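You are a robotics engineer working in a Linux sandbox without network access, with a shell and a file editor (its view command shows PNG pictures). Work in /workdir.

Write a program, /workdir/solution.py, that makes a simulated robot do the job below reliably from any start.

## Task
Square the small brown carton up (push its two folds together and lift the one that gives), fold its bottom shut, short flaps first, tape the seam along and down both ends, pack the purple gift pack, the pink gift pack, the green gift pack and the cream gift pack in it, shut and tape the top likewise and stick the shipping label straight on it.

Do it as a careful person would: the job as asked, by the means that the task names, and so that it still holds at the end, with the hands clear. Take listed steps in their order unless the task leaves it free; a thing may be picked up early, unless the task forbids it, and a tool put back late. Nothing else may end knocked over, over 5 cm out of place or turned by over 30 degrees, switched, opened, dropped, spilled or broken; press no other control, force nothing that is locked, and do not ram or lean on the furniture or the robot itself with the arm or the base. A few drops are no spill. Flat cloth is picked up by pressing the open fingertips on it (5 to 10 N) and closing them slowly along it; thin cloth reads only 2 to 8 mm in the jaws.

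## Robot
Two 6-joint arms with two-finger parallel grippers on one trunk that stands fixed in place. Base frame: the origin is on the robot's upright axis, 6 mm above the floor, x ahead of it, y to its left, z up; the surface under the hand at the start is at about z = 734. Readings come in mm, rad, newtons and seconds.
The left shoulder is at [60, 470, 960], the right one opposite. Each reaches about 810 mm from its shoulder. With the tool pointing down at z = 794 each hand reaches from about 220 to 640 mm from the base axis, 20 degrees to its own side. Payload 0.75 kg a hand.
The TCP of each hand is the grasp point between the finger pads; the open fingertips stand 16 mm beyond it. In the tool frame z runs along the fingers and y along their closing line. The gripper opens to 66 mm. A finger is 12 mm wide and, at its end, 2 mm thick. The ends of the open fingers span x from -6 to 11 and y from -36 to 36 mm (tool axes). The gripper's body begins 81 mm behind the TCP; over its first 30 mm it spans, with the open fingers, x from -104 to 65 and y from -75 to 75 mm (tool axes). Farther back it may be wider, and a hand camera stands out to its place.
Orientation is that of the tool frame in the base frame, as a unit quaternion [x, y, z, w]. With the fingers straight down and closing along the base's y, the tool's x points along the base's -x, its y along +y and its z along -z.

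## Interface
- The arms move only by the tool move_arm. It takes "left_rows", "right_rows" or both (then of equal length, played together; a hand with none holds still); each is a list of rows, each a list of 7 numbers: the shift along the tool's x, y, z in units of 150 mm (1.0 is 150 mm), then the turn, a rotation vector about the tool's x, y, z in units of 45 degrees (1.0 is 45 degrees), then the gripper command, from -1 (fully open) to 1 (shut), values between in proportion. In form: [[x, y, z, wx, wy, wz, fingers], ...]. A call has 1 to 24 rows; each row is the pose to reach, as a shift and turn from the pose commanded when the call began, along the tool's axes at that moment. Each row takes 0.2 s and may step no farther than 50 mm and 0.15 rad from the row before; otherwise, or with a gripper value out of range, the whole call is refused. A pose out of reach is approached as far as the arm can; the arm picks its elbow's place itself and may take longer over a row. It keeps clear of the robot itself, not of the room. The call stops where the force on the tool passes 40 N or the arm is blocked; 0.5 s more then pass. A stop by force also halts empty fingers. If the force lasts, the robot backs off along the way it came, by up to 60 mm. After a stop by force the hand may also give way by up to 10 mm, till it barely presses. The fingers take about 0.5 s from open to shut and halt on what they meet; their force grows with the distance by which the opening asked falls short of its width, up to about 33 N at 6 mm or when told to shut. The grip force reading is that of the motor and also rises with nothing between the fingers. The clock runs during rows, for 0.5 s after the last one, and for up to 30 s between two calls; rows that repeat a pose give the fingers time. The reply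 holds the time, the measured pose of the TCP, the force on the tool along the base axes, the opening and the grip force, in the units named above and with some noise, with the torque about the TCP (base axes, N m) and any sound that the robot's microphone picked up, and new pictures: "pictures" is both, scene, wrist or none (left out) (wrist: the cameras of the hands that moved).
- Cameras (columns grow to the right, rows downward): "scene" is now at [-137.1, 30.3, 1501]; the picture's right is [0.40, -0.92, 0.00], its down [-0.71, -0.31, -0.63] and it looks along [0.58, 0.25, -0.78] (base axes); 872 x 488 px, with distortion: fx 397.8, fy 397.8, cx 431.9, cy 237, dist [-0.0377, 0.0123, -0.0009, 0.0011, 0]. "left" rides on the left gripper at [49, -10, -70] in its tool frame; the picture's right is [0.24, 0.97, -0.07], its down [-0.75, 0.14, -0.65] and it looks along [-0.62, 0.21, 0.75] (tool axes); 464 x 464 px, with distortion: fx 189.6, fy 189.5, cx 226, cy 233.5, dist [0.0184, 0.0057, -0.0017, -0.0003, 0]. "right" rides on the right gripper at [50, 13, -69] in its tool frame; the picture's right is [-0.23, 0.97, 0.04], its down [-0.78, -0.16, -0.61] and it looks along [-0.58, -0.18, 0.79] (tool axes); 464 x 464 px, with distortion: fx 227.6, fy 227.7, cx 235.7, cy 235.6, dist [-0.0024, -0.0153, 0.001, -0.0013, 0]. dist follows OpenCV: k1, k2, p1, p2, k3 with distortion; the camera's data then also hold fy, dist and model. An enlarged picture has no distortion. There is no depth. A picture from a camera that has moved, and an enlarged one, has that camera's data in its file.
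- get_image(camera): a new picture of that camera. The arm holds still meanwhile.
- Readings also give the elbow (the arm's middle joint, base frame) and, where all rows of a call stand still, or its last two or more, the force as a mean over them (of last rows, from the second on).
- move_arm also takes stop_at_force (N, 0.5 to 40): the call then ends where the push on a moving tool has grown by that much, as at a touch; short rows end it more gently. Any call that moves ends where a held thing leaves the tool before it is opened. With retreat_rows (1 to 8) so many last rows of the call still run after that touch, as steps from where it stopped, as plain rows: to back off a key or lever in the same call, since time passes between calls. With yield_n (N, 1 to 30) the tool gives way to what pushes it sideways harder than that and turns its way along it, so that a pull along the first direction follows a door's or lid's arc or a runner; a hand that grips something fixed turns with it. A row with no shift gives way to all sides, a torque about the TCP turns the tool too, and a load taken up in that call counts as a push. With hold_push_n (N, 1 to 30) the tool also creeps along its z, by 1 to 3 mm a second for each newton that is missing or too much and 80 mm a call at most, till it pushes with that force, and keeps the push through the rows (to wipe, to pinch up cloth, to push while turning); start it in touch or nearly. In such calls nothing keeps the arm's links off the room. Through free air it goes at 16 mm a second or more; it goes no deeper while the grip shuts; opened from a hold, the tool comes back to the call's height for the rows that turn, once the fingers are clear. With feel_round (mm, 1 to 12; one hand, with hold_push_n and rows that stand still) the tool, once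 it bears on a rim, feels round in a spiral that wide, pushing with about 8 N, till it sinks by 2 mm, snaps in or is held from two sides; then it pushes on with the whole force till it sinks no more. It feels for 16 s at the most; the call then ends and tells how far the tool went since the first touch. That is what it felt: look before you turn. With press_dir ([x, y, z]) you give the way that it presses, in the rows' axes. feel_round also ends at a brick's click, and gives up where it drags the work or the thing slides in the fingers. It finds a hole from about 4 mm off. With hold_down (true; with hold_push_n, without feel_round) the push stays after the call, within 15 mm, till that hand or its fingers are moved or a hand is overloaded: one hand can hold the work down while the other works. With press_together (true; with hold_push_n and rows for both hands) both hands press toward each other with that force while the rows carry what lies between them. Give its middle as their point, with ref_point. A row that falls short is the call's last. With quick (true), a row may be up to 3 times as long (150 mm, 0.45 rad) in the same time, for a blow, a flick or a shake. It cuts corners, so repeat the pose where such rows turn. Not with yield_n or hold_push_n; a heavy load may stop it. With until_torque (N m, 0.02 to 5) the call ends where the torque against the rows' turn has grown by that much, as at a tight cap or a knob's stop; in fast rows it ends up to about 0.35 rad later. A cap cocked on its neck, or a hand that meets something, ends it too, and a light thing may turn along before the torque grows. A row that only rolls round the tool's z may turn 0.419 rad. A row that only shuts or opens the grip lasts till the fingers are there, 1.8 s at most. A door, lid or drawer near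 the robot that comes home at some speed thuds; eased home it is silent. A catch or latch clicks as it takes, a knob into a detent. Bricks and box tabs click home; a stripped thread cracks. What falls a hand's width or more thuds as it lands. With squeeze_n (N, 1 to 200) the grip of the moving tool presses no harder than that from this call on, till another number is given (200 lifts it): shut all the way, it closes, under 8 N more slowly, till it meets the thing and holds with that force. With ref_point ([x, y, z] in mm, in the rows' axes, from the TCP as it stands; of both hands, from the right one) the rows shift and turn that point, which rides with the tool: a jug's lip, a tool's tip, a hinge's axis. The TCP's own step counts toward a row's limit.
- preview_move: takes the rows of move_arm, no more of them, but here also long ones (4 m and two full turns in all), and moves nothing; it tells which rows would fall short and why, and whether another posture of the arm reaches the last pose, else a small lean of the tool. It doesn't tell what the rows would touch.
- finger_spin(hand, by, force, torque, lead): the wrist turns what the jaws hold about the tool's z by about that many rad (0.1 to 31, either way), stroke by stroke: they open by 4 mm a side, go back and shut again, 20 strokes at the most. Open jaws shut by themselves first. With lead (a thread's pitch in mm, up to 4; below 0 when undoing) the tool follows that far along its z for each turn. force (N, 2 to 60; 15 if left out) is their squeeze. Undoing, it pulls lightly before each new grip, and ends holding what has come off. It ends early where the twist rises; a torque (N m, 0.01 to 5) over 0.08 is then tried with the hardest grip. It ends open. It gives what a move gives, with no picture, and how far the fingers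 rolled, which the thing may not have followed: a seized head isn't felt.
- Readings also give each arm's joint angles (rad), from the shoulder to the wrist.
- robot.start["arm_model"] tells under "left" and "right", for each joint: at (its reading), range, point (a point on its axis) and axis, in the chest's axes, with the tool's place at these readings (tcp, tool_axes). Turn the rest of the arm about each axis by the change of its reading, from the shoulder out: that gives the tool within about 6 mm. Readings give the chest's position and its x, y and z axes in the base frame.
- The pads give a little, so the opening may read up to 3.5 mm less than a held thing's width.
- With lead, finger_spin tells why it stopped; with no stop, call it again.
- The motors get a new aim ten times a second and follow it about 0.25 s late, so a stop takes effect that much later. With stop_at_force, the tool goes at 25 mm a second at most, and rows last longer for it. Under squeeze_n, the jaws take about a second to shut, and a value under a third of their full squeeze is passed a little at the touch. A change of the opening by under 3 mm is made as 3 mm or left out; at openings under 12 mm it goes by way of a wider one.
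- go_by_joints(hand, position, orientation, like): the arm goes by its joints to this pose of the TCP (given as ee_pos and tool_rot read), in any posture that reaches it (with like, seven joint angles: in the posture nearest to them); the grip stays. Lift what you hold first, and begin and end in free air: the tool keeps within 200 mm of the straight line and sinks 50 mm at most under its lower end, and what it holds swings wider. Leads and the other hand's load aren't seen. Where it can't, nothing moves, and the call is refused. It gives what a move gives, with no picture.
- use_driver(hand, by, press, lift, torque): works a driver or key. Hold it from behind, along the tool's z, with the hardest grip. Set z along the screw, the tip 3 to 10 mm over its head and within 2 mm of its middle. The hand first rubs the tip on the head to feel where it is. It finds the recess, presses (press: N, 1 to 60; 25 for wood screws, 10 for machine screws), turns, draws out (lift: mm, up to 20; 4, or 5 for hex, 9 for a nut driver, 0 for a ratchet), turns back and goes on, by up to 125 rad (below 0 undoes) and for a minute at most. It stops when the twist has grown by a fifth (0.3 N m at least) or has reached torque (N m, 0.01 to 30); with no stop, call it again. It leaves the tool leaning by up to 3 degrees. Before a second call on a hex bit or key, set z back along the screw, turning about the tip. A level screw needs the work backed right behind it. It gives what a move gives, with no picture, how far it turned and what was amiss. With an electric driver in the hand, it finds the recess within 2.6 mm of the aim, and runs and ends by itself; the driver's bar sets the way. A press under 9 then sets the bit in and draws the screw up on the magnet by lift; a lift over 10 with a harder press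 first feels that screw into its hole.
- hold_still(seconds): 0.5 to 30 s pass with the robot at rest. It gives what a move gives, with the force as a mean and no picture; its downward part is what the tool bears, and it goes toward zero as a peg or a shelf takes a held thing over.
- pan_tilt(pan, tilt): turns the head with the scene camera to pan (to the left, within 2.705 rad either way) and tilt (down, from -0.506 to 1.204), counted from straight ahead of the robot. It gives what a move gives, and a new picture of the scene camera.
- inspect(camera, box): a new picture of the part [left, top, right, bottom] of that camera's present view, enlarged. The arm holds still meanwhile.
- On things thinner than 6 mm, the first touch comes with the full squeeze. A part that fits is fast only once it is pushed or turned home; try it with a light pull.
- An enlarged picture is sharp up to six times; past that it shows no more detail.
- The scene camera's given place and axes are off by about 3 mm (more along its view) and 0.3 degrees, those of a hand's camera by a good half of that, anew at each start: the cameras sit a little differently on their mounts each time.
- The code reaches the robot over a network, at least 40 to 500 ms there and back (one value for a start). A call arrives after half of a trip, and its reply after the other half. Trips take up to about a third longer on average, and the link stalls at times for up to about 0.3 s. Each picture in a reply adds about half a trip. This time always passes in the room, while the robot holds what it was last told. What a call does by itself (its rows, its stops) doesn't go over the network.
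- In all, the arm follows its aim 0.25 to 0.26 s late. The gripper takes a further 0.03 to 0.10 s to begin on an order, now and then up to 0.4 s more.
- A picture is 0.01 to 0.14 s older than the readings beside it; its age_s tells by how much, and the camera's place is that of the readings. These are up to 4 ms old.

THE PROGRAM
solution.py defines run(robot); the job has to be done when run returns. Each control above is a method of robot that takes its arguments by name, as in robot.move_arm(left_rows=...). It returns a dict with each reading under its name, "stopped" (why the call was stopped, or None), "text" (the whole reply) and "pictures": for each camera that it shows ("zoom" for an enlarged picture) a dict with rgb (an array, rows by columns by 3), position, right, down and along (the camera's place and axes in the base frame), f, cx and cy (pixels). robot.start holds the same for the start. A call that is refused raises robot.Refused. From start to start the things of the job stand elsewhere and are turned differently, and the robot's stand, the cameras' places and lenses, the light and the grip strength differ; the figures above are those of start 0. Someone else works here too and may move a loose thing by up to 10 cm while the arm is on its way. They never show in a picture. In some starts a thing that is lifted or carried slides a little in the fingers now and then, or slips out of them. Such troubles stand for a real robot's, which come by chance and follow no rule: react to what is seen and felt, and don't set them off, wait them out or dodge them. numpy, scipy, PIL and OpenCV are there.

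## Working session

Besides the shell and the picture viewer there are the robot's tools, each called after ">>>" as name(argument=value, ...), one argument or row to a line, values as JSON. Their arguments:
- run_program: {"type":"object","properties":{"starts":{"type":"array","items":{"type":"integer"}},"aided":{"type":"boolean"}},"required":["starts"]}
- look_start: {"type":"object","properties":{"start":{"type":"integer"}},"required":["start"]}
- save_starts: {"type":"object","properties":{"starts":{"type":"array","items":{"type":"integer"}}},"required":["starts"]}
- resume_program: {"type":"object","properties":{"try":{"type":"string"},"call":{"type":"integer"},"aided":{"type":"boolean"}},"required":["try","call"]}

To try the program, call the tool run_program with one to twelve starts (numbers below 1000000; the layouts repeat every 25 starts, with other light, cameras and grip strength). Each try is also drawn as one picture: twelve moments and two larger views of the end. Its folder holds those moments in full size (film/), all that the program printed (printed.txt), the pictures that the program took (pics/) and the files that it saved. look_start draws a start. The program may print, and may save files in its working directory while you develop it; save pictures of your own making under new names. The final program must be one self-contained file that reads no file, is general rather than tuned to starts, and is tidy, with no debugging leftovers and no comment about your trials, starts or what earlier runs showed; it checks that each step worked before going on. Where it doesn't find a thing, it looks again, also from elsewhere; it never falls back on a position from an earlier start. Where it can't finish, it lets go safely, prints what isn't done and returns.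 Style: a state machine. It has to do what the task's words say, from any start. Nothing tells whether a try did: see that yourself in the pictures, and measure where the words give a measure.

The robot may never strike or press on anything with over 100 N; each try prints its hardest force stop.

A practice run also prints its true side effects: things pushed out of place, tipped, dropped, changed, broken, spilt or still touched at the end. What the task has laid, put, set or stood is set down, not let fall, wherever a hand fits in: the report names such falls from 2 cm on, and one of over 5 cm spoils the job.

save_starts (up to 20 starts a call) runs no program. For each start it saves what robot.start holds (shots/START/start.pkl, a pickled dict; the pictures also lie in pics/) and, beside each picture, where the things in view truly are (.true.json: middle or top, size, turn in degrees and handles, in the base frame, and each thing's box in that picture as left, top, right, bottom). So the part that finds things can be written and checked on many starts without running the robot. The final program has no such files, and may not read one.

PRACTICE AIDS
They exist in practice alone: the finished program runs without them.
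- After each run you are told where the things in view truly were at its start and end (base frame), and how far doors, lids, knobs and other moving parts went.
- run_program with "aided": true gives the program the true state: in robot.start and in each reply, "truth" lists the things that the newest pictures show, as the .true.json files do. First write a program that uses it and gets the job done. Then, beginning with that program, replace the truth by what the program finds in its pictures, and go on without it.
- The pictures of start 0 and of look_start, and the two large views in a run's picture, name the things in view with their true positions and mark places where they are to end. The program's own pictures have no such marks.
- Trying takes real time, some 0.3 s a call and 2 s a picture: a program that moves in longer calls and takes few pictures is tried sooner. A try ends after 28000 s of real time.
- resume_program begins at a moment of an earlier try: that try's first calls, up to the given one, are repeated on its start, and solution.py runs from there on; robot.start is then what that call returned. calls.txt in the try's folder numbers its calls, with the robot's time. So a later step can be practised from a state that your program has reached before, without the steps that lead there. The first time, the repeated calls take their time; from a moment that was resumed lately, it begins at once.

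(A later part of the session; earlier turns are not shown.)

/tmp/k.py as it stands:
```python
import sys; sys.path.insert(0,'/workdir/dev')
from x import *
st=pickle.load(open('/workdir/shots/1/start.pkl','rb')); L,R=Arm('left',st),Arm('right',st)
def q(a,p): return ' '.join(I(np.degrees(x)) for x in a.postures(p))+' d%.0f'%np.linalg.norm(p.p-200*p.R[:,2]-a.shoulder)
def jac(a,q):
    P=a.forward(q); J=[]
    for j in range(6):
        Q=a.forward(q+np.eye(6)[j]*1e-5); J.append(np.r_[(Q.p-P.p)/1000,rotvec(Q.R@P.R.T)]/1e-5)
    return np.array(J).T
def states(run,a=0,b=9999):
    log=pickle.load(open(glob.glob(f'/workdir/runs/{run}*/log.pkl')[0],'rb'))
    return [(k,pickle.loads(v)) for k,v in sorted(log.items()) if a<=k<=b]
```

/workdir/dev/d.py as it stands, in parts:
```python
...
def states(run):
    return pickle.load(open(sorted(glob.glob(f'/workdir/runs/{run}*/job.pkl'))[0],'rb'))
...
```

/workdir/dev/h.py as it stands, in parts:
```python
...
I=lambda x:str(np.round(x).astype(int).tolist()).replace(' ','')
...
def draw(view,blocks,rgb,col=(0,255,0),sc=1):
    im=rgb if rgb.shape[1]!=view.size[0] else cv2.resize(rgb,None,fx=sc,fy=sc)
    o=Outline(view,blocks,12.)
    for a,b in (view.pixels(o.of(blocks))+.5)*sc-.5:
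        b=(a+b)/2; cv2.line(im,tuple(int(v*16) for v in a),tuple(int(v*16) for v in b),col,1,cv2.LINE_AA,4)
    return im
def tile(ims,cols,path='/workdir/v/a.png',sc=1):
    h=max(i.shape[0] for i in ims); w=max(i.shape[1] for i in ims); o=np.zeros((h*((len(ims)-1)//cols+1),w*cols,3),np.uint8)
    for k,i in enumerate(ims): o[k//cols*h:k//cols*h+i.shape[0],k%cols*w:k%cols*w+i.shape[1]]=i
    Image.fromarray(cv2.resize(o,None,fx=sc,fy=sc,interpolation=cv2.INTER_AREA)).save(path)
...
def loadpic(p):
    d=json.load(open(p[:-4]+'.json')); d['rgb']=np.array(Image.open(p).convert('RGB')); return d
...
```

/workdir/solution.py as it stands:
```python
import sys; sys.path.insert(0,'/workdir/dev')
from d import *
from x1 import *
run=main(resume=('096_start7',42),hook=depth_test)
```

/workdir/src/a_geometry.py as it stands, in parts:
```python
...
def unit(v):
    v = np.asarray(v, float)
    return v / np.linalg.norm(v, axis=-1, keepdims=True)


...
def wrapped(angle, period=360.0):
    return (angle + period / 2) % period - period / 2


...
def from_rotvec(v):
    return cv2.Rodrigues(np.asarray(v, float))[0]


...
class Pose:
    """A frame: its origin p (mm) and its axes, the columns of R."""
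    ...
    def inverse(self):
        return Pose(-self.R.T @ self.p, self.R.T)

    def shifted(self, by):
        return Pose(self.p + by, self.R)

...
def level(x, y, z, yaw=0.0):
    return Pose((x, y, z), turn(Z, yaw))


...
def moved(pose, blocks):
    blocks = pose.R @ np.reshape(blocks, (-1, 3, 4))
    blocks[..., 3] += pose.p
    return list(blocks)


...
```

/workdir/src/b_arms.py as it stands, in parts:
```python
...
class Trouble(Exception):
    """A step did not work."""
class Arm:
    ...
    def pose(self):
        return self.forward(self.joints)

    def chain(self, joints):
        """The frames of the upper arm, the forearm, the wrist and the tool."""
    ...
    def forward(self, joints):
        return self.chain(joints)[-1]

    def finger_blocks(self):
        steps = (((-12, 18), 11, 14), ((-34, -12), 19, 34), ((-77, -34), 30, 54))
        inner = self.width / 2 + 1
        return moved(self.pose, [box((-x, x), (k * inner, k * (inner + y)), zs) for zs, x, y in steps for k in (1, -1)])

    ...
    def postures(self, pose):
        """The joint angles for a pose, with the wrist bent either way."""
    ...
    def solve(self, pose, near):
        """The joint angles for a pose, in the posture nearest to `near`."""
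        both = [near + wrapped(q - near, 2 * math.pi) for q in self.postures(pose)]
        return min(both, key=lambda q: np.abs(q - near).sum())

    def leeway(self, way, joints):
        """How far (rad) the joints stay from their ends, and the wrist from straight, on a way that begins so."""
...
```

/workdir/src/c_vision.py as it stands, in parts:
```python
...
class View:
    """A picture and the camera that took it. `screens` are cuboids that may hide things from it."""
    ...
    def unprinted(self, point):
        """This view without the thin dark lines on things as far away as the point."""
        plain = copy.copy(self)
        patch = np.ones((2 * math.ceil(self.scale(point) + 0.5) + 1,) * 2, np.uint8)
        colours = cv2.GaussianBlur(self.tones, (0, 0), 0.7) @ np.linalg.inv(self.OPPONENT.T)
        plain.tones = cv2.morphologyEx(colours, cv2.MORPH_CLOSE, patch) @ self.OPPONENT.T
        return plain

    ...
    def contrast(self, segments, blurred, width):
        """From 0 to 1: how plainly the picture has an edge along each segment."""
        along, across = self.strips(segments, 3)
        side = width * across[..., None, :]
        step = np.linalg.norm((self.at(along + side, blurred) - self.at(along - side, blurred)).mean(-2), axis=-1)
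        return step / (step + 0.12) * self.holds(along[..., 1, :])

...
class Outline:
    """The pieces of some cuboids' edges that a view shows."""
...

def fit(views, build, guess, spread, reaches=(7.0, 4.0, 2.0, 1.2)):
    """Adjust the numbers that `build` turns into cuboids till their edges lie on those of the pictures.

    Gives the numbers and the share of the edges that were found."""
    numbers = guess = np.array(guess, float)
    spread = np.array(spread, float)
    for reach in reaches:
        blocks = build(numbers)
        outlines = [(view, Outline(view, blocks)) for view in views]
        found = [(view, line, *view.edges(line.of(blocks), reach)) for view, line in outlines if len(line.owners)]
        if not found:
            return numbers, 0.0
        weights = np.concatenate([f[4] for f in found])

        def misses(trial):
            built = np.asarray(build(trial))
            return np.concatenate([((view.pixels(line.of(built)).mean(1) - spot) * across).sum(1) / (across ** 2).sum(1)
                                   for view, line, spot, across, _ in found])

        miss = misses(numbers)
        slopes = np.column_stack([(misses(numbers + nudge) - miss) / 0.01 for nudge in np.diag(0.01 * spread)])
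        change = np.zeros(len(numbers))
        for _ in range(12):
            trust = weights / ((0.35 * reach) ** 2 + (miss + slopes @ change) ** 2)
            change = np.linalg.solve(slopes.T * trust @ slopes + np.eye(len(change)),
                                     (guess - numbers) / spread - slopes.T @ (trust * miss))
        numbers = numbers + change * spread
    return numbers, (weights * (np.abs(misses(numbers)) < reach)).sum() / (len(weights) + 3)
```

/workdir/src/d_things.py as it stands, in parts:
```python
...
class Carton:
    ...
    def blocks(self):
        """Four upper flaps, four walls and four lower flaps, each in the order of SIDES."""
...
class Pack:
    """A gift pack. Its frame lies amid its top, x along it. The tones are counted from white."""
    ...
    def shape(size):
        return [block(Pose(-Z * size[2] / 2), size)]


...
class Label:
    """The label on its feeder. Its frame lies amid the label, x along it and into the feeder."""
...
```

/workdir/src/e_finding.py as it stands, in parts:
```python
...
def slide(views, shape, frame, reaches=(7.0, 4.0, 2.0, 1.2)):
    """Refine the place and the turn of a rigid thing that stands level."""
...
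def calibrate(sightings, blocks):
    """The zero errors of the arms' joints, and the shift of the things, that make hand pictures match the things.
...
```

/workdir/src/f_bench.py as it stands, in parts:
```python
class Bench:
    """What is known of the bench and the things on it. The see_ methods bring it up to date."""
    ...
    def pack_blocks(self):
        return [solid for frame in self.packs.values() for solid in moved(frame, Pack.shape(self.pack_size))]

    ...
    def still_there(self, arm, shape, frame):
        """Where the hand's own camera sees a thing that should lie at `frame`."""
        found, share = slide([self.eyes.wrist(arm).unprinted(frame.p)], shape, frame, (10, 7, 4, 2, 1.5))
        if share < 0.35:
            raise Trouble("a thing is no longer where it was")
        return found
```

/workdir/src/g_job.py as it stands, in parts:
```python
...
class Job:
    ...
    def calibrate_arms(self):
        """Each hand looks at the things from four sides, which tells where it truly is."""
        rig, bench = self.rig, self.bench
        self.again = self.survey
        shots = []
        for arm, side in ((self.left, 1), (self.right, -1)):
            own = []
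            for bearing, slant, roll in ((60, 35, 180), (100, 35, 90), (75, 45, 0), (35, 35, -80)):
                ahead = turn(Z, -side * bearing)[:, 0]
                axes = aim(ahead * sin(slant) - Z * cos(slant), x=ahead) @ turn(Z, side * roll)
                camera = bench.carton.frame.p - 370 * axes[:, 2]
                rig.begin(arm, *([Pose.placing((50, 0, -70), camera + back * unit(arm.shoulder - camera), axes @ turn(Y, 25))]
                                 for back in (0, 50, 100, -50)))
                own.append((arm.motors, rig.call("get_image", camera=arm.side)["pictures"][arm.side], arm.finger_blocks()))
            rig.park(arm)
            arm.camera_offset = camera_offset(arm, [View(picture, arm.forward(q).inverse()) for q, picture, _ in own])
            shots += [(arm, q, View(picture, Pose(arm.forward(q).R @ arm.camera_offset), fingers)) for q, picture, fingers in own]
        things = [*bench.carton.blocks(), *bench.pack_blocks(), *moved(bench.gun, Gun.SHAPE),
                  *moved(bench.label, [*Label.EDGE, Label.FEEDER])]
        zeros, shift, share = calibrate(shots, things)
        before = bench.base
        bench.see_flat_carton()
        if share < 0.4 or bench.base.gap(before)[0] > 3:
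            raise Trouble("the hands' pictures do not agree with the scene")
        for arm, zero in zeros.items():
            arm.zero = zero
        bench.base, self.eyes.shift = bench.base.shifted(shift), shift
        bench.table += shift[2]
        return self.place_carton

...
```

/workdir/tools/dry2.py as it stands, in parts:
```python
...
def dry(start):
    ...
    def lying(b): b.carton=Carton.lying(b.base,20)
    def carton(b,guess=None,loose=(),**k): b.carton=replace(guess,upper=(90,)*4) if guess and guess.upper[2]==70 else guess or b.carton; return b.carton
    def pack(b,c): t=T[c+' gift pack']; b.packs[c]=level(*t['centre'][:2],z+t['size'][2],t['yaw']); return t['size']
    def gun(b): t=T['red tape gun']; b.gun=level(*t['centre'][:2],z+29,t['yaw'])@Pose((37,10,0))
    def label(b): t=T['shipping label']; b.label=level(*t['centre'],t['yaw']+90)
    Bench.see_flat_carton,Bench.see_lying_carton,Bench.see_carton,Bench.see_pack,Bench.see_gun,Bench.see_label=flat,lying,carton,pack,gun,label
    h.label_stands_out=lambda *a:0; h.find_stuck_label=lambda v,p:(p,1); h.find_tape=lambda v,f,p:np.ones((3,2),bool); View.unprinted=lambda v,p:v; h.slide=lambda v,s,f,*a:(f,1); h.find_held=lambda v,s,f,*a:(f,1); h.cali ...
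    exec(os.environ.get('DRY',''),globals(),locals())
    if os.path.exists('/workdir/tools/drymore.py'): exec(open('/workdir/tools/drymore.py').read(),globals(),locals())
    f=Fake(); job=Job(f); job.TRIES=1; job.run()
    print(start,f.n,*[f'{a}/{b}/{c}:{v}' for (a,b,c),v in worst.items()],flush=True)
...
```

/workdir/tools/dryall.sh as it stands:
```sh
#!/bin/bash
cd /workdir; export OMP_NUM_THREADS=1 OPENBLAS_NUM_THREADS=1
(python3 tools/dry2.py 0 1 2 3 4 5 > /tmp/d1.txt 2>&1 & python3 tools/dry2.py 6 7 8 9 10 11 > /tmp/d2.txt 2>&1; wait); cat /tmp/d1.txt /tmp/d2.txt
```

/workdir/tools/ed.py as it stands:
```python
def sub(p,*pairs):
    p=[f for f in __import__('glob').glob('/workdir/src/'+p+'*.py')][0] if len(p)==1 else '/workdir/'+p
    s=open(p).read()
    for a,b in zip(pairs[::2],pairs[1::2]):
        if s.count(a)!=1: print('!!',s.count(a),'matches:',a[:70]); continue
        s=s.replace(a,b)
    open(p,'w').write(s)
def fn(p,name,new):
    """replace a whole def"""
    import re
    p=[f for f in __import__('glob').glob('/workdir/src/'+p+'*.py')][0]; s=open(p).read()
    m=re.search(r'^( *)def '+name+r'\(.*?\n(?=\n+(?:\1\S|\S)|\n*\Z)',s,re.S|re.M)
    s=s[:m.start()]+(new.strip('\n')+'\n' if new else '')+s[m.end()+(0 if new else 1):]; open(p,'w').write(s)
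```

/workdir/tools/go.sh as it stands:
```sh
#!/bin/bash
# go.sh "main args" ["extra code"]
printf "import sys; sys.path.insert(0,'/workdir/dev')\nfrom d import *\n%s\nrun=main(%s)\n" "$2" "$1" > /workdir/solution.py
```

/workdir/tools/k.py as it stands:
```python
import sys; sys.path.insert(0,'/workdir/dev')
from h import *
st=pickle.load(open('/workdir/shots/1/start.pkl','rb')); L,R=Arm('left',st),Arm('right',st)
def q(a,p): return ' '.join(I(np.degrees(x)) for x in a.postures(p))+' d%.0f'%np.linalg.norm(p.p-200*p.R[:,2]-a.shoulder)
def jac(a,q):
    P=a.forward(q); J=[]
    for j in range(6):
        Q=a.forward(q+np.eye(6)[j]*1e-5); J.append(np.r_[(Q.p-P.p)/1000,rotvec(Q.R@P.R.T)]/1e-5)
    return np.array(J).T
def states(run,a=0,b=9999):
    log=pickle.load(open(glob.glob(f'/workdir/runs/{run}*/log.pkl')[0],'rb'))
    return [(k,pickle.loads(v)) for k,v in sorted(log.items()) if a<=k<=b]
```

```bash
cd /workdir && cat > tools/cal.py <<'E'
"""offline calibration on saved runs"""
import sys; sys.path.insert(0,'/workdir/dev')
from d import *
def load(run):
    S=states(run); R=glob.glob(f'/workdir/runs/{run}*')[0]; n0,n1=sorted(S)[1:3]; job=pickle.loads(S[n0]); after=pickle.loads(S[n1]); T={}; pics=[]
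    for f in sorted(glob.glob(R+'/my/*.png')):
        n=int(f.split('/')[-1][:3])
        if n<=n1: p=loadpic(f); T.update(p['truth'])
        if n0<n<=n1 and f.split('_')[-1][:-4] in('left','right'): pics.append((getattr(after,f.split('_')[-1][:-4]),p))
    return job,after,T,pics
def shots(pics,extra=()):
    out=[]
    for arm,p in pics:
        q=np.array(p['arms'][arm.side]['q']); arm.zero=np.zeros(6); arm.motors=q; arm.width=66
        out.append((arm,q,View(p,Pose(arm.forward(q).R@arm.camera_offset),[*arm.finger_blocks(),*extra])))
    return out
def things(b): return [*b.carton.blocks(),*b.pack_blocks(),*moved(b.gun,Gun.SHAPE),*moved(b.label,[*Label.EDGE,Label.FEEDER])]
def errs(b,T):
    return {'carton':b.base.p+2*Z-T['small brown carton']['centre'],**{c:f.p-b.pack_size[2]/2*Z-T[c+' gift pack']['centre'] for c,f in b.packs.items()},'gun':b.gun@(-37,-10,0)-T['red tape gun']['centre'],'label':b.label.p-T['shipping label']['centre']}
if __name__=='__main__':
  for run in sys.argv[1:]:
    job,after,T,pics=load(run); b=job.bench; print(run,*[k[:2]+I(v) for k,v in errs(b,T).items()],'off',I(after.left.camera_offset),I(after.right.camera_offset))
    for extra in((),[Bench.PLATFORM]):
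        s=shots(pics,extra); z,shift,share=calibrate(s,things(b)); print('   ',f'{share:.2f}',I(shift),*[np.degrees(v) for v in z.values()])
  tile([draw(v,moved(Pose(shift),things(b)),p['rgb']) for (_,_,v),(_,p) in zip(s,pics)],4)
E
python3 tools/cal.py 095_start0 095_start1 095_start2 096_start3 096_start5 096_start7 096_start8 096_start6
```

```text
095_start0 ca[3,-1,-3] pu[3,-1,-5] pi[2,-1,-4] gr[3,-1,-5] cr[1,-2,-3] gu[3,-1,-4] la[2,-1,-4] off [-1,-1,1] [3,1,-3]
    0.62 [3,-2,5] [-1.   0.6 -0.9  3.1 -0.3  1.7] [ 0.8  0.8 -1.4 -2.8 -1.6  0.2]
    0.62 [3,-2,5] [-1.   0.6 -0.9  3.1 -0.3  1.7] [ 0.8  0.8 -1.4 -2.8 -1.6  0.2]
095_start1 ca[3,0,1] pu[2,0,-1] pi[2,0,0] gr[2,1,0] cr[1,2,0] gu[6,1,0] la[4,2,0] off [-1,-2,3] [0,0,-1]
    0.63 [-3,0,1] [-0.7 -0.8  0.9  3.1 -2.1  1.9] [ 0.2  1.2 -1.2 -2.2  1.6 -1.8]
    0.63 [-3,0,1] [-0.7 -0.8  0.9  3.1 -2.1  1.9] [ 0.2  1.2 -1.2 -2.2  1.6 -1.8]
095_start2 ca[9,-6,-1] pu[7,-7,-2] pi[8,-6,-2] gr[8,-6,-2] cr[8,-7,-2] gu[10,-7,-1] la[9,-6,-1] off [-2,-1,-2] [2,1,-3]
    0.69 [-6,8,-1] [ 1.7  0.4  0.1 -4.1 -1.9 -1.9] [-0.5  1.4 -1.4  0.5  0.8 -0.6]
    0.69 [-6,8,-1] [ 1.7  0.4  0.1 -4.1 -1.9 -1.9] [-0.5  1.4 -1.4  0.5  0.8 -0.6]
096_start3 ca[7,3,1] pu[7,3,0] pi[6,3,1] gr[7,3,1] cr[7,2,1] gu[6,3,1] la[5,2,0] off [3,-4,-2] [2,0,-1]
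    0.63 [-3,-5,-1] [-0.   0.7 -0.5 -0.1 -0.8 -3.5] [ 0.9  0.7 -0.6 -3.1 -0.5 -2.2]
    0.63 [-3,-5,-1] [-0.   0.7 -0.5 -0.1 -0.8 -3.5] [ 0.9  0.7 -0.6 -3.1 -0.5 -2.2]
096_start5 ca[2,1,4] pu[-1,2,3] pi[0,1,3] gr[-1,1,4] cr[0,2,3] gu[4,2,3] la[2,3,3] off [0,0,-1] [2,0,-1]
    0.66 [2,1,-3] [ 0.9  0.5  0.1 -3.4 -1.   1.4] [-0.5  0.6 -0.7  1.8 -0.3  0.7]
    0.66 [2,1,-3] [ 0.9  0.5  0.1 -3.4 -1.   1.4] [-0.5  0.6 -0.7  1.8 -0.3  0.7]
096_start7 ca[4,-4,0] pu[4,-4,-1] pi[5,-4,-2] gr[4,-5,0] cr[5,-5,-1] gu[5,-5,0] la[4,-5,-1] off [2,-2,-2] [1,-1,-1]
    0.60 [-3,4,0] [ 0.8 -0.1  0.3 -1.1 -2.  -1.3] [-0.1  0.9 -0.9 -1.6  1.7 -1.2]
    0.60 [-3,4,0] [ 0.8 -0.1  0.3 -1.1 -2.  -1.3] [-0.1  0.9 -0.9 -1.6  1.7 -1.2]
096_start8 ca[-2,-3,2] pu[-3,-4,0] pi[-4,-4,1] gr[-4,-4,2] cr[-3,-4,0] gu[-2,-3,2] la[-3,-3,1] off [-1,0,1] [4,2,-4]
    0.65 [5,4,2] [-0.5 -0.6  0.3  1.8 -1.1 -0.9] [-1.4 -0.5  0.1  4.  -0.5  1.2]
    0.65 [5,4,2] [-0.5 -0.6  0.3  1.8 -1.1 -0.9] [-1.4 -0.5  0.1  4.  -0.5  1.2]
096_start6 ca[-7,5,2] pu[-6,5,2] pi[-6,5,2] gr[-7,5,2] cr[-8,4,1] gu[-8,5,2] la[-10,5,2] off [0,-1,-1] [1,0,-1]
    0.45 [9,-11,2] [ 2.   1.7 -2.5 -3.9 -1.8 -1.7] [-0.5 -0.3 -0.1 -1.1 -1.  -0.7]
    0.45 [9,-11,2] [ 2.   1.7 -2.5 -3.9 -1.8 -1.7] [-0.5 -0.3 -0.1 -1.1 -1.  -0.7]
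```

View /workdir/v/a.png

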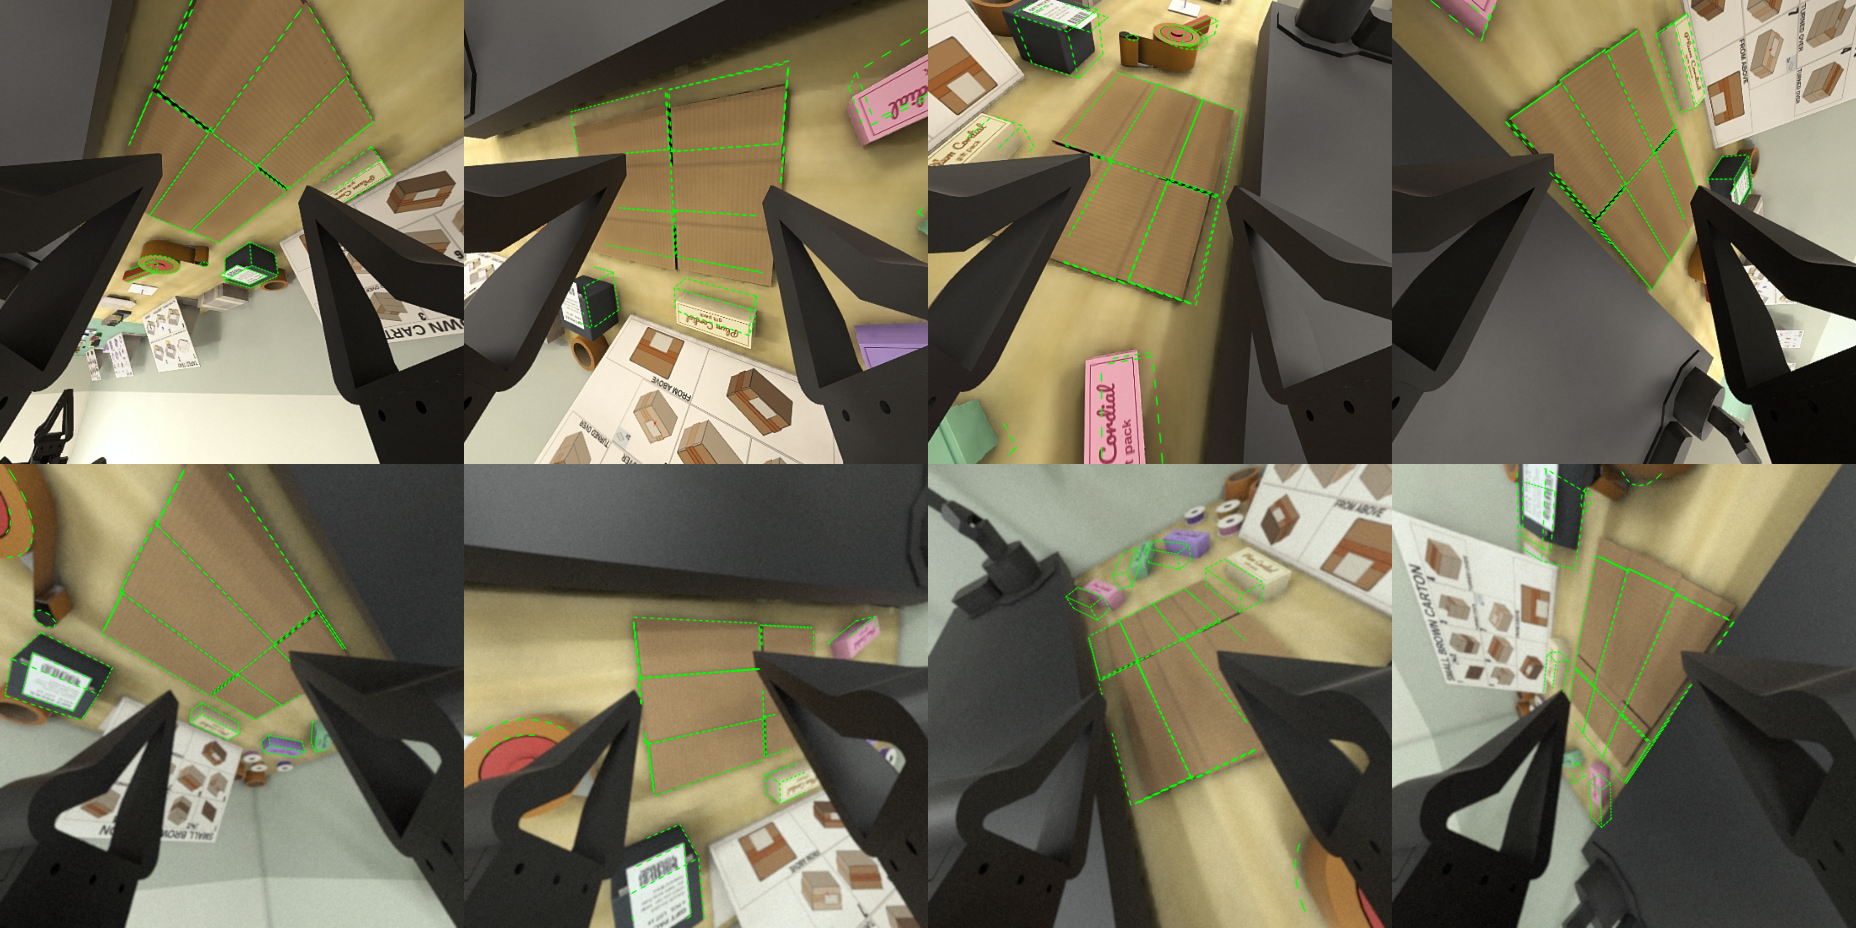

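```bash
cd /workdir && cat > /tmp/e.py <<'E'
import sys; sys.path.insert(0,'/workdir/tools')
from ed import *
sub('c','def fit(views, build, guess, spread, reaches=(7.0, 4.0, 2.0, 1.2)):','def fit(views, build, guess, spread, reaches=(7.0, 4.0, 2.0, 1.2), head_start=0.0):',
'''    numbers = guess = np.array(guess, float)
    spread = np.array(spread, float)
''','''    guess, spread = np.array(guess, float), np.array(spread, float)
    numbers = guess + head_start
''')
fn('e','calibrate','''
def wrist_error(arm, motors, view, blocks):
    """The turns of the wrist's three joints that best lay one hand picture on the things."""
    _, fore, wrist, tool = arm.chain(motors)
    axes = np.array([fore.R[:, 2], fore.R[:, 1], tool.R[:, 2]]) * arm.signs[3:, None]
    edges = Outline(view, blocks, 40.0).of(blocks) - wrist.p
    blurred, best = cv2.GaussianBlur(view.tones, (0, 0), 2.0), np.zeros(3)
    for steps, width in ((np.arange(-10, 10.1, 1.25), 7.0), (np.arange(-1.5, 1.6, 0.5), 4.0)):
        trials = best + np.radians(list(itertools.product(steps, repeat=3)))
        turned = np.einsum("nij,kej->nkei", Rotation.from_rotvec(-trials @ axes).as_matrix(), edges) + wrist.p
        best = trials[view.contrast(turned, blurred, width).sum(1).argmax()]
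    return best


def calibrate(sightings, blocks):
    """The zero errors of the arms' joints, and the shift of the things, that make hand pictures match the things.

    A sighting is an arm, the readings of its joints, and a view taken at them."""
    arms = list(dict.fromkeys(arm for arm, _, _ in sightings))
    mounts = [arm.forward(motors).inverse() @ view.frame for arm, motors, view in sightings]

    def build(numbers):
        errors = numbers[3:].reshape(-1, 6)
        for (arm, motors, view), mount, play in zip(sightings, mounts, errors[len(arms):]):
            view.frame = arm.forward(motors + errors[arms.index(arm)] + play) @ mount
        return moved(Pose(numbers[:3]), blocks)

    singly = np.concatenate([np.zeros(3 + 6 * len(arms)), *[(0, 0, 0, *wrist_error(*sighting, blocks)) for sighting in sightings]])
    spread = np.r_[5, 5, 4, np.radians([1, 1, 1, 3, 3, 3] * len(arms) + [0.15, 0.15, 0.2, 0.3, 0.3, 0.3] * len(sightings))]
    numbers, share = fit([view for _, _, view in sightings], build, 0 * singly, spread, (12, 12, 9, 6, 4, 2.5, 2), singly)
    return dict(zip(arms, numbers[3:].reshape(-1, 6))), numbers[:3], share
''')
sub('tools/cal.py','for extra in((),[Bench.PLATFORM]):','for extra in((),):')
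sub('g','if share < 0.4 or bench.base.gap(before)[0] > 3:','if share < 0.5 - 0.03 * sum(self.failures.values()) or bench.base.gap(before)[0] > 3:')
E
python3 /tmp/e.py; time python3 tools/cal.py 095_start0 095_start1 095_start2 096_start3 096_start5 096_start7 096_start8 096_start6 | grep -v ^09; cat > /tmp/t2.py <<'E'
import sys; sys.path.insert(0,'/workdir/tools')
from k import *
G=pickle.load(open('/tmp/guns.pkl','rb'))
for s in (4,6,0):
    t=G[s]; gun=level(*t['centre'][:2],770,t['yaw'])@Pose((37,10,0))
    rolled = [gun @ Gun.GRIP.turned(X, roll, Gun.RIM) for roll in (28, 52)]
    raised = gun.turned(Z, -0.4 * wrapped(gun.yaw)) @ Gun.GRIP.turned(X, 60, Gun.RIM).turned(Y, 12, Gun.RIM).shifted(110 * Z)
    print(s,*[I(np.degrees(R.postures(p)[1][3:])) for p in [gun@Gun.GRIP.turned(X,9,Gun.HANDLE).shifted(70*Z),*rolled,raised]])
E
python3 /tmp/t2.py
```

```text
    0.68 [2,-2,5] [-0.9  0.5 -0.7  3.1 -0.3  1.7] [ 1.2  0.7 -0.9 -3.3 -1.3  0.6]
    0.63 [-3,0,1] [-0.7 -0.8  0.9  3.1 -2.1  1.9] [ 0.2  1.3 -1.2 -2.1  1.6 -1.8]
    0.69 [-6,8,-1] [ 1.7  0.4  0.1 -4.1 -1.9 -1.9] [-0.5  1.4 -1.4  0.5  0.8 -0.7]
    0.63 [-3,-5,-1] [-0.   0.6 -0.5 -0.1 -0.8 -3.5] [ 0.9  0.6 -0.6 -3.  -0.5 -2.1]
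    0.66 [2,1,-3] [ 0.9  0.5  0.1 -3.4 -1.   1.4] [-0.5  0.6 -0.8  1.8 -0.3  0.7]
    0.60 [-3,4,0] [ 0.8 -0.1  0.3 -1.1 -2.  -1.3] [-0.1  0.9 -0.9 -1.5  1.7 -1.2]
    0.65 [5,4,2] [-0.6 -0.6  0.3  1.8 -1.1 -0.9] [-1.4 -0.5  0.1  4.  -0.5  1.2]
    0.59 [12,-6,-2] [ 1.9  0.9 -0.7 -3.9 -2.2 -2.1] [-0.1  0.8  0.7 -1.  -0.3 -1.2]
4 [-171,-52,-58] [-163,-64,-70] [-158,-92,-73] [-146,-106,-45]
6 [-173,-55,-69] [-168,-69,-76] [-165,-99,-77] [-151,-112,-48]
0 [-170,-55,-49] [-160,-68,-62] [-153,-96,-65] [-139,-104,-37]
real	0m52.629s
user	0m55.111s
sys	0m4.686s
```

```bash
cd /workdir && cat > /tmp/e.py <<'E'
import sys; sys.path.insert(0,'/workdir/tools')
from ed import *
fn('g','gun_way','''
    def gun_way(self, gun):
        """The hand's way down to the lying gun and up with it, and the joints at both ends.

        Lifted level, the gun would turn in the fingers; so it is first rolled up on its roller's rim."""
        for swing, lean in itertools.product((0, 15, 30, 45, 60, -20, -40), range(3, 19, 3)):
            hand = Gun.GRIP.turned(X, lean, Gun.HANDLE)
            way = [gun @ hand.shifted((-8, 0, 70)), gun @ hand.shifted((-8, 0, 4)), gun @ hand]
            way += [gun.turned(Z, -swing * part) @ Gun.GRIP.turned(X, roll, Gun.RIM).shifted(lift * Z)
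                    for part, roll, lift in ((0.1, 28, 0), (0.4, 52, 0), (1, 58, 120))]
            first, last = (self.right.postures(pose)[1] for pose in (way[0], way[-1]))
            if self.right.leeway(way, first) > 0.05:
                return way, first, last
        raise Trouble("the tape gun's place is out of reach")
''')
E
python3 /tmp/e.py; cat > /tmp/t2.py <<'E'
import sys; sys.path.insert(0,'/workdir/tools')
from k import *
class J: right=R
for z in(-4,4):
  R.zero=np.radians([0,0,0,z,z/2,0])
  for x,y in((350,-260),(350,-440),(430,-350),(500,-260),(500,-440)):
    o=[]
    for yaw in range(-45,111,15):
        gun=level(x,y,770,yaw)@Pose((37,10,0))
        try: w,a,b=Job.gun_way(J,gun); o.append(f'{math.degrees((gun@Gun.GRIP).gap(w[2])[1]):2.0f}/{yaw-w[-1].yaw:3.0f}')
        except Trouble: o.append('  --  ')
    print(z,x,y,*o)
E
python3 /tmp/t2.py; cat > /tmp/t3.py <<'E'
import sys; sys.path.insert(0,'/workdir/tools')
from cal import *
job,after,T,pics=load('096_start6'); z,shift,share=calibrate(shots(pics),things(job.bench)); arm=after.left
for n,c in(('371','pink'),('351','purple')):
    p=loadpic(f'/workdir/runs/096_start6/my/{n}_left.png'); a=p['arms']['left']; rd=Pose(a['p'],np.array(a['R'])); q=arm.solve(rd,np.array(a['q'])); arm.motors=q; arm.zero=z[arm]
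    v=View(p,arm.pose@Pose(a['off'])@rd.inverse(),arm.finger_blocks()); f=job.bench.packs[c].shifted(shift)
    g,s=slide([v.unprinted(f.p)],Pack.shape(job.bench.pack_size),f,(10,7,4,2,1.5)); print(c,s,g.p-f.p)
E
python3 /tmp/t3.py; grep -h pack_gift runs/09[56]*/out.txt | grep ^@ | sed -E 's/C0\.[0-9]+( ERR \[[^]]*\] \S+ \S+ \S+)?//g; s/#[0-9]+//g; s/ +/ /g' | cut -d' ' -f5-
```

```text
-4 350 -260   --     --    9/  2  6/  2  6/  2  3/  2  3/  2  3/ 17  3/ 32  6/ 47  9/ 47
-4 350 -440   --    6/  2  6/  2  3/  2  3/  2  3/  2  3/ 17  3/ 32 12/ 47   --     --  
-4 430 -350   --    9/  2  6/  2  6/  2  3/  2  3/  2  3/ 17  3/ 32  6/ 47   --     --  
-4 500 -260   --    9/  2  6/  2  6/  2  6/  2  6/  2  3/ 17  6/ 32  6/ 62   --     --  
-4 500 -440  9/  2  6/  2  6/  2  6/  2  3/  2  3/ 17  3/ 32  6/ 62   --     --     --  
4 350 -260   --     --   15/  2 12/  2  9/  2  9/  2  9/  2 12/ 17 18/ 32   --     --  
4 350 -440 15/  2 12/  2  9/  2  9/  2  9/  2 12/ 17 18/ 32   --     --     --     --  
4 430 -350 18/  2 15/  2 12/  2  9/  2  9/  2 12/  2 12/ 17 18/ 32   --     --     --  
4 500 -260   --   18/  2 15/  2 12/  2 12/  2 12/  2 12/ 17 15/ 47   --     --     --  
4 500 -440 15/  2 12/  2 12/  2 12/  2 12/ 17 12/ 32 18/ 47   --     --     --     --  
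pink 0.7975507 [1.8 2.8 0. ]
purple 0.8396326 [1.1 3.3 0. ]
p0.44 S0.78[3,-2,0] H0.79[1,0,-2][1,0,1][3,-1,1] S0.78[3,0,2]
p0.41 S0.78[3,-3,1] H0.79[4,-1,-6][0,4,0][3,-2,1] S0.78[3,2,5]
p0.53 S0.60[3,-6,1] H0.71[-1,-2,0][1,0,0][1,-6,-1] S0.83[3,0,1]
p0.34 S0.73[6,-7,1] H0.45[3,0,-6][0,-10,1][4,-3,5] S0.78[3,0,3]
p0.31 S0.85[4,1,-3] H0.75[0,-1,-5][2,0,0][5,1,-5] S0.81[5,3,-3]
p0.31 S0.81[4,4,-3] H0.74[8,2,-3][0,-1,2][4,6,-4] S0.80[5,5,1]
p0.38 S0.80[4,1,-4] H0.81[3,-1,-2][1,0,1][4,2,-3] S0.85[4,3,-3]
p0.52 S0.80[5,0,-4] H0.81[-1,0,-2][0,0,0][4,2,-4] S0.81[5,6,1]
p0.39 S0.78[2,10,0] H0.81[-3,0,-8][1,-1,0][3,2,-3] S0.80[5,4,0]
p0.28 S0.78[2,7,0] H0.81[0,0,-9][1,1,0][3,3,-2] S0.81[5,7,4]
p0.38 S0.49[1,10,0] H0.57[-11,-1,-3][1,-12,0][2,-3,9] S0.78[4,4,0]
p0.38 S0.56[5,11,0]
p0.38 S0.56[6,10,0] H0.60[-9,-1,-7][1,-8,-1][6,3,5] S0.81[5,6,2]
p0.37 S0.78[16,0,4] H0.46[-16,0,-3][1,-14,1][2,-19,8] S0.77[5,-22,5]
p0.39 S0.25[0,-12,4]
p0.39 S0.26[1,-12,4]
p0.39 S0.26[0,-12,4]
p0.39 S0.19[2,-11,4]
p0.39 S0.21[2,-11,4]
p0.35 S0.75[3,1,-2] H0.75[3,0,-3][-1,0,1][3,0,-1] S0.77[2,0,-1]
p0.34 S0.82[6,-3,-2] H0.66[2,-2,-4][2,0,1][3,-3,-3] S0.77[3,1,3]
p0.52 S0.83[5,-1,-1] H0.63[-2,0,-3][1,-2,2][1,-2,-1] S0.78[3,1,-1]
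p0.38 S0.76[4,-2,-2] H0.81[5,-1,-3][0,-1,1][2,-1,-1] S0.77[3,2,2]
p0.33 S0.77[3,2,2] H0.78[0,0,-4][1,-1,1][5,0,3] S0.78[5,2,3]
p0.33 S0.77[2,2,2] H0.78[2,0,-4][1,-1,0][6,0,3] S0.78[6,4,7]
p0.36 S0.81[3,0,4] H0.64[0,0,-4][1,-3,1][5,-1,3] S0.83[6,2,3]
p0.28 S0.77[3,0,2] H0.78[2,0,-3][1,-1,1][6,0,3] S0.77[7,5,7]
```

```bash
cd /workdir && python3 - <<'E'
import sys,pickle; sys.path.insert(0,'/workdir/tools')
from ed import *
m=pickle.load(open('/workdir/shots/1/start.pkl','rb'))['arm_model']['right']; print([j['range'] for j in (m['joints'] if 'joints' in m else [])] or m.keys())
sub('g','''        for swing, lean in itertools.product((0, 15, 30, 45, 60, -20, -40), range(3, 19, 3)):
            hand = Gun.GRIP.turned(X, lean, Gun.HANDLE)
            way = [gun @ hand.shifted((-8, 0, 70)), gun @ hand.shifted((-8, 0, 4)), gun @ hand]
''','''        outward = unit((gun @ Gun.HANDLE - self.right.shoulder) * (X + Y))
        for lean, swing in itertools.product(range(2, 15, 2), (0, 20, 40, 60, 80, -25, -50)):
            hand = (gun @ Gun.GRIP).turned(outward, lean, gun @ Gun.HANDLE)
            way = [hand.shifted(gun.R @ by) for by in ((-8, 0, 70), (-8, 0, 4), (0, 0, 0))]
''','((0.1, 28, 0), (0.4, 52, 0), (1, 58, 120))','((0.2, 28, 0), (0.5, 52, 0), (1, 58, 120))','leeway(way, first) > 0.05','leeway(way, first) > 0.03')
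sub('f','shape, frame, (10, 7, 4, 2, 1.5))','shape, frame, (14, 10, 7, 4, 2, 2))')
E
python3 /tmp/t2.py | tail -5;  tools/dryall.sh | sed -E 's/ (open_carton|at|gz)\/[^ ]*//g'; tools/go.sh ""
```

```text
dict_keys(['at', 'range', 'point', 'axis', 'slides', 'tcp', 'tool_axes'])
4 350 -260   --   10/  2 10/  2 10/  2 10/  2  8/  2  8/  2  8/ 22  8/ 42  8/ 42  8/ 62
4 350 -440 10/  2 10/  2  8/  2  8/  2  8/  2  8/ 22  6/ 22  6/ 42  6/ 82   --     --  
4 430 -350 10/  2 10/  2 10/  2 10/  2  8/  2  8/  2  8/ 22  8/ 42  8/ 42  8/ 82   --  
4 500 -260 12/-23 12/  2 12/  2 10/  2 10/  2 10/  2 10/ 22  8/ 42  8/ 62  8/ 82   --  
4 500 -440 12/  2 10/  2 10/  2 10/  2  8/ 22  8/ 22  8/ 42  8/ 62  8/ 82   --     --  
0 351
1 346
2 375 lay_tape/r/plat[507]:5
3 348
4 352 stand_carton/r/gun[255]:7 flip_carton/r/gun[584]:8 take_label/r/feed[716]:7
5 352
6 351 pack_gift/l/carton[645]:-1 pack_gift/l/carton[647]:-2 pack_gift/l/carton[648]:1 pack_gift/l/carton[652]:-2 pack_gift/l/carton[659]:0
7 348
8 345 lay_tape/r/plat[507]:4 lay_tape/r/plat[509]:8
9 347
10 351
11 348
```

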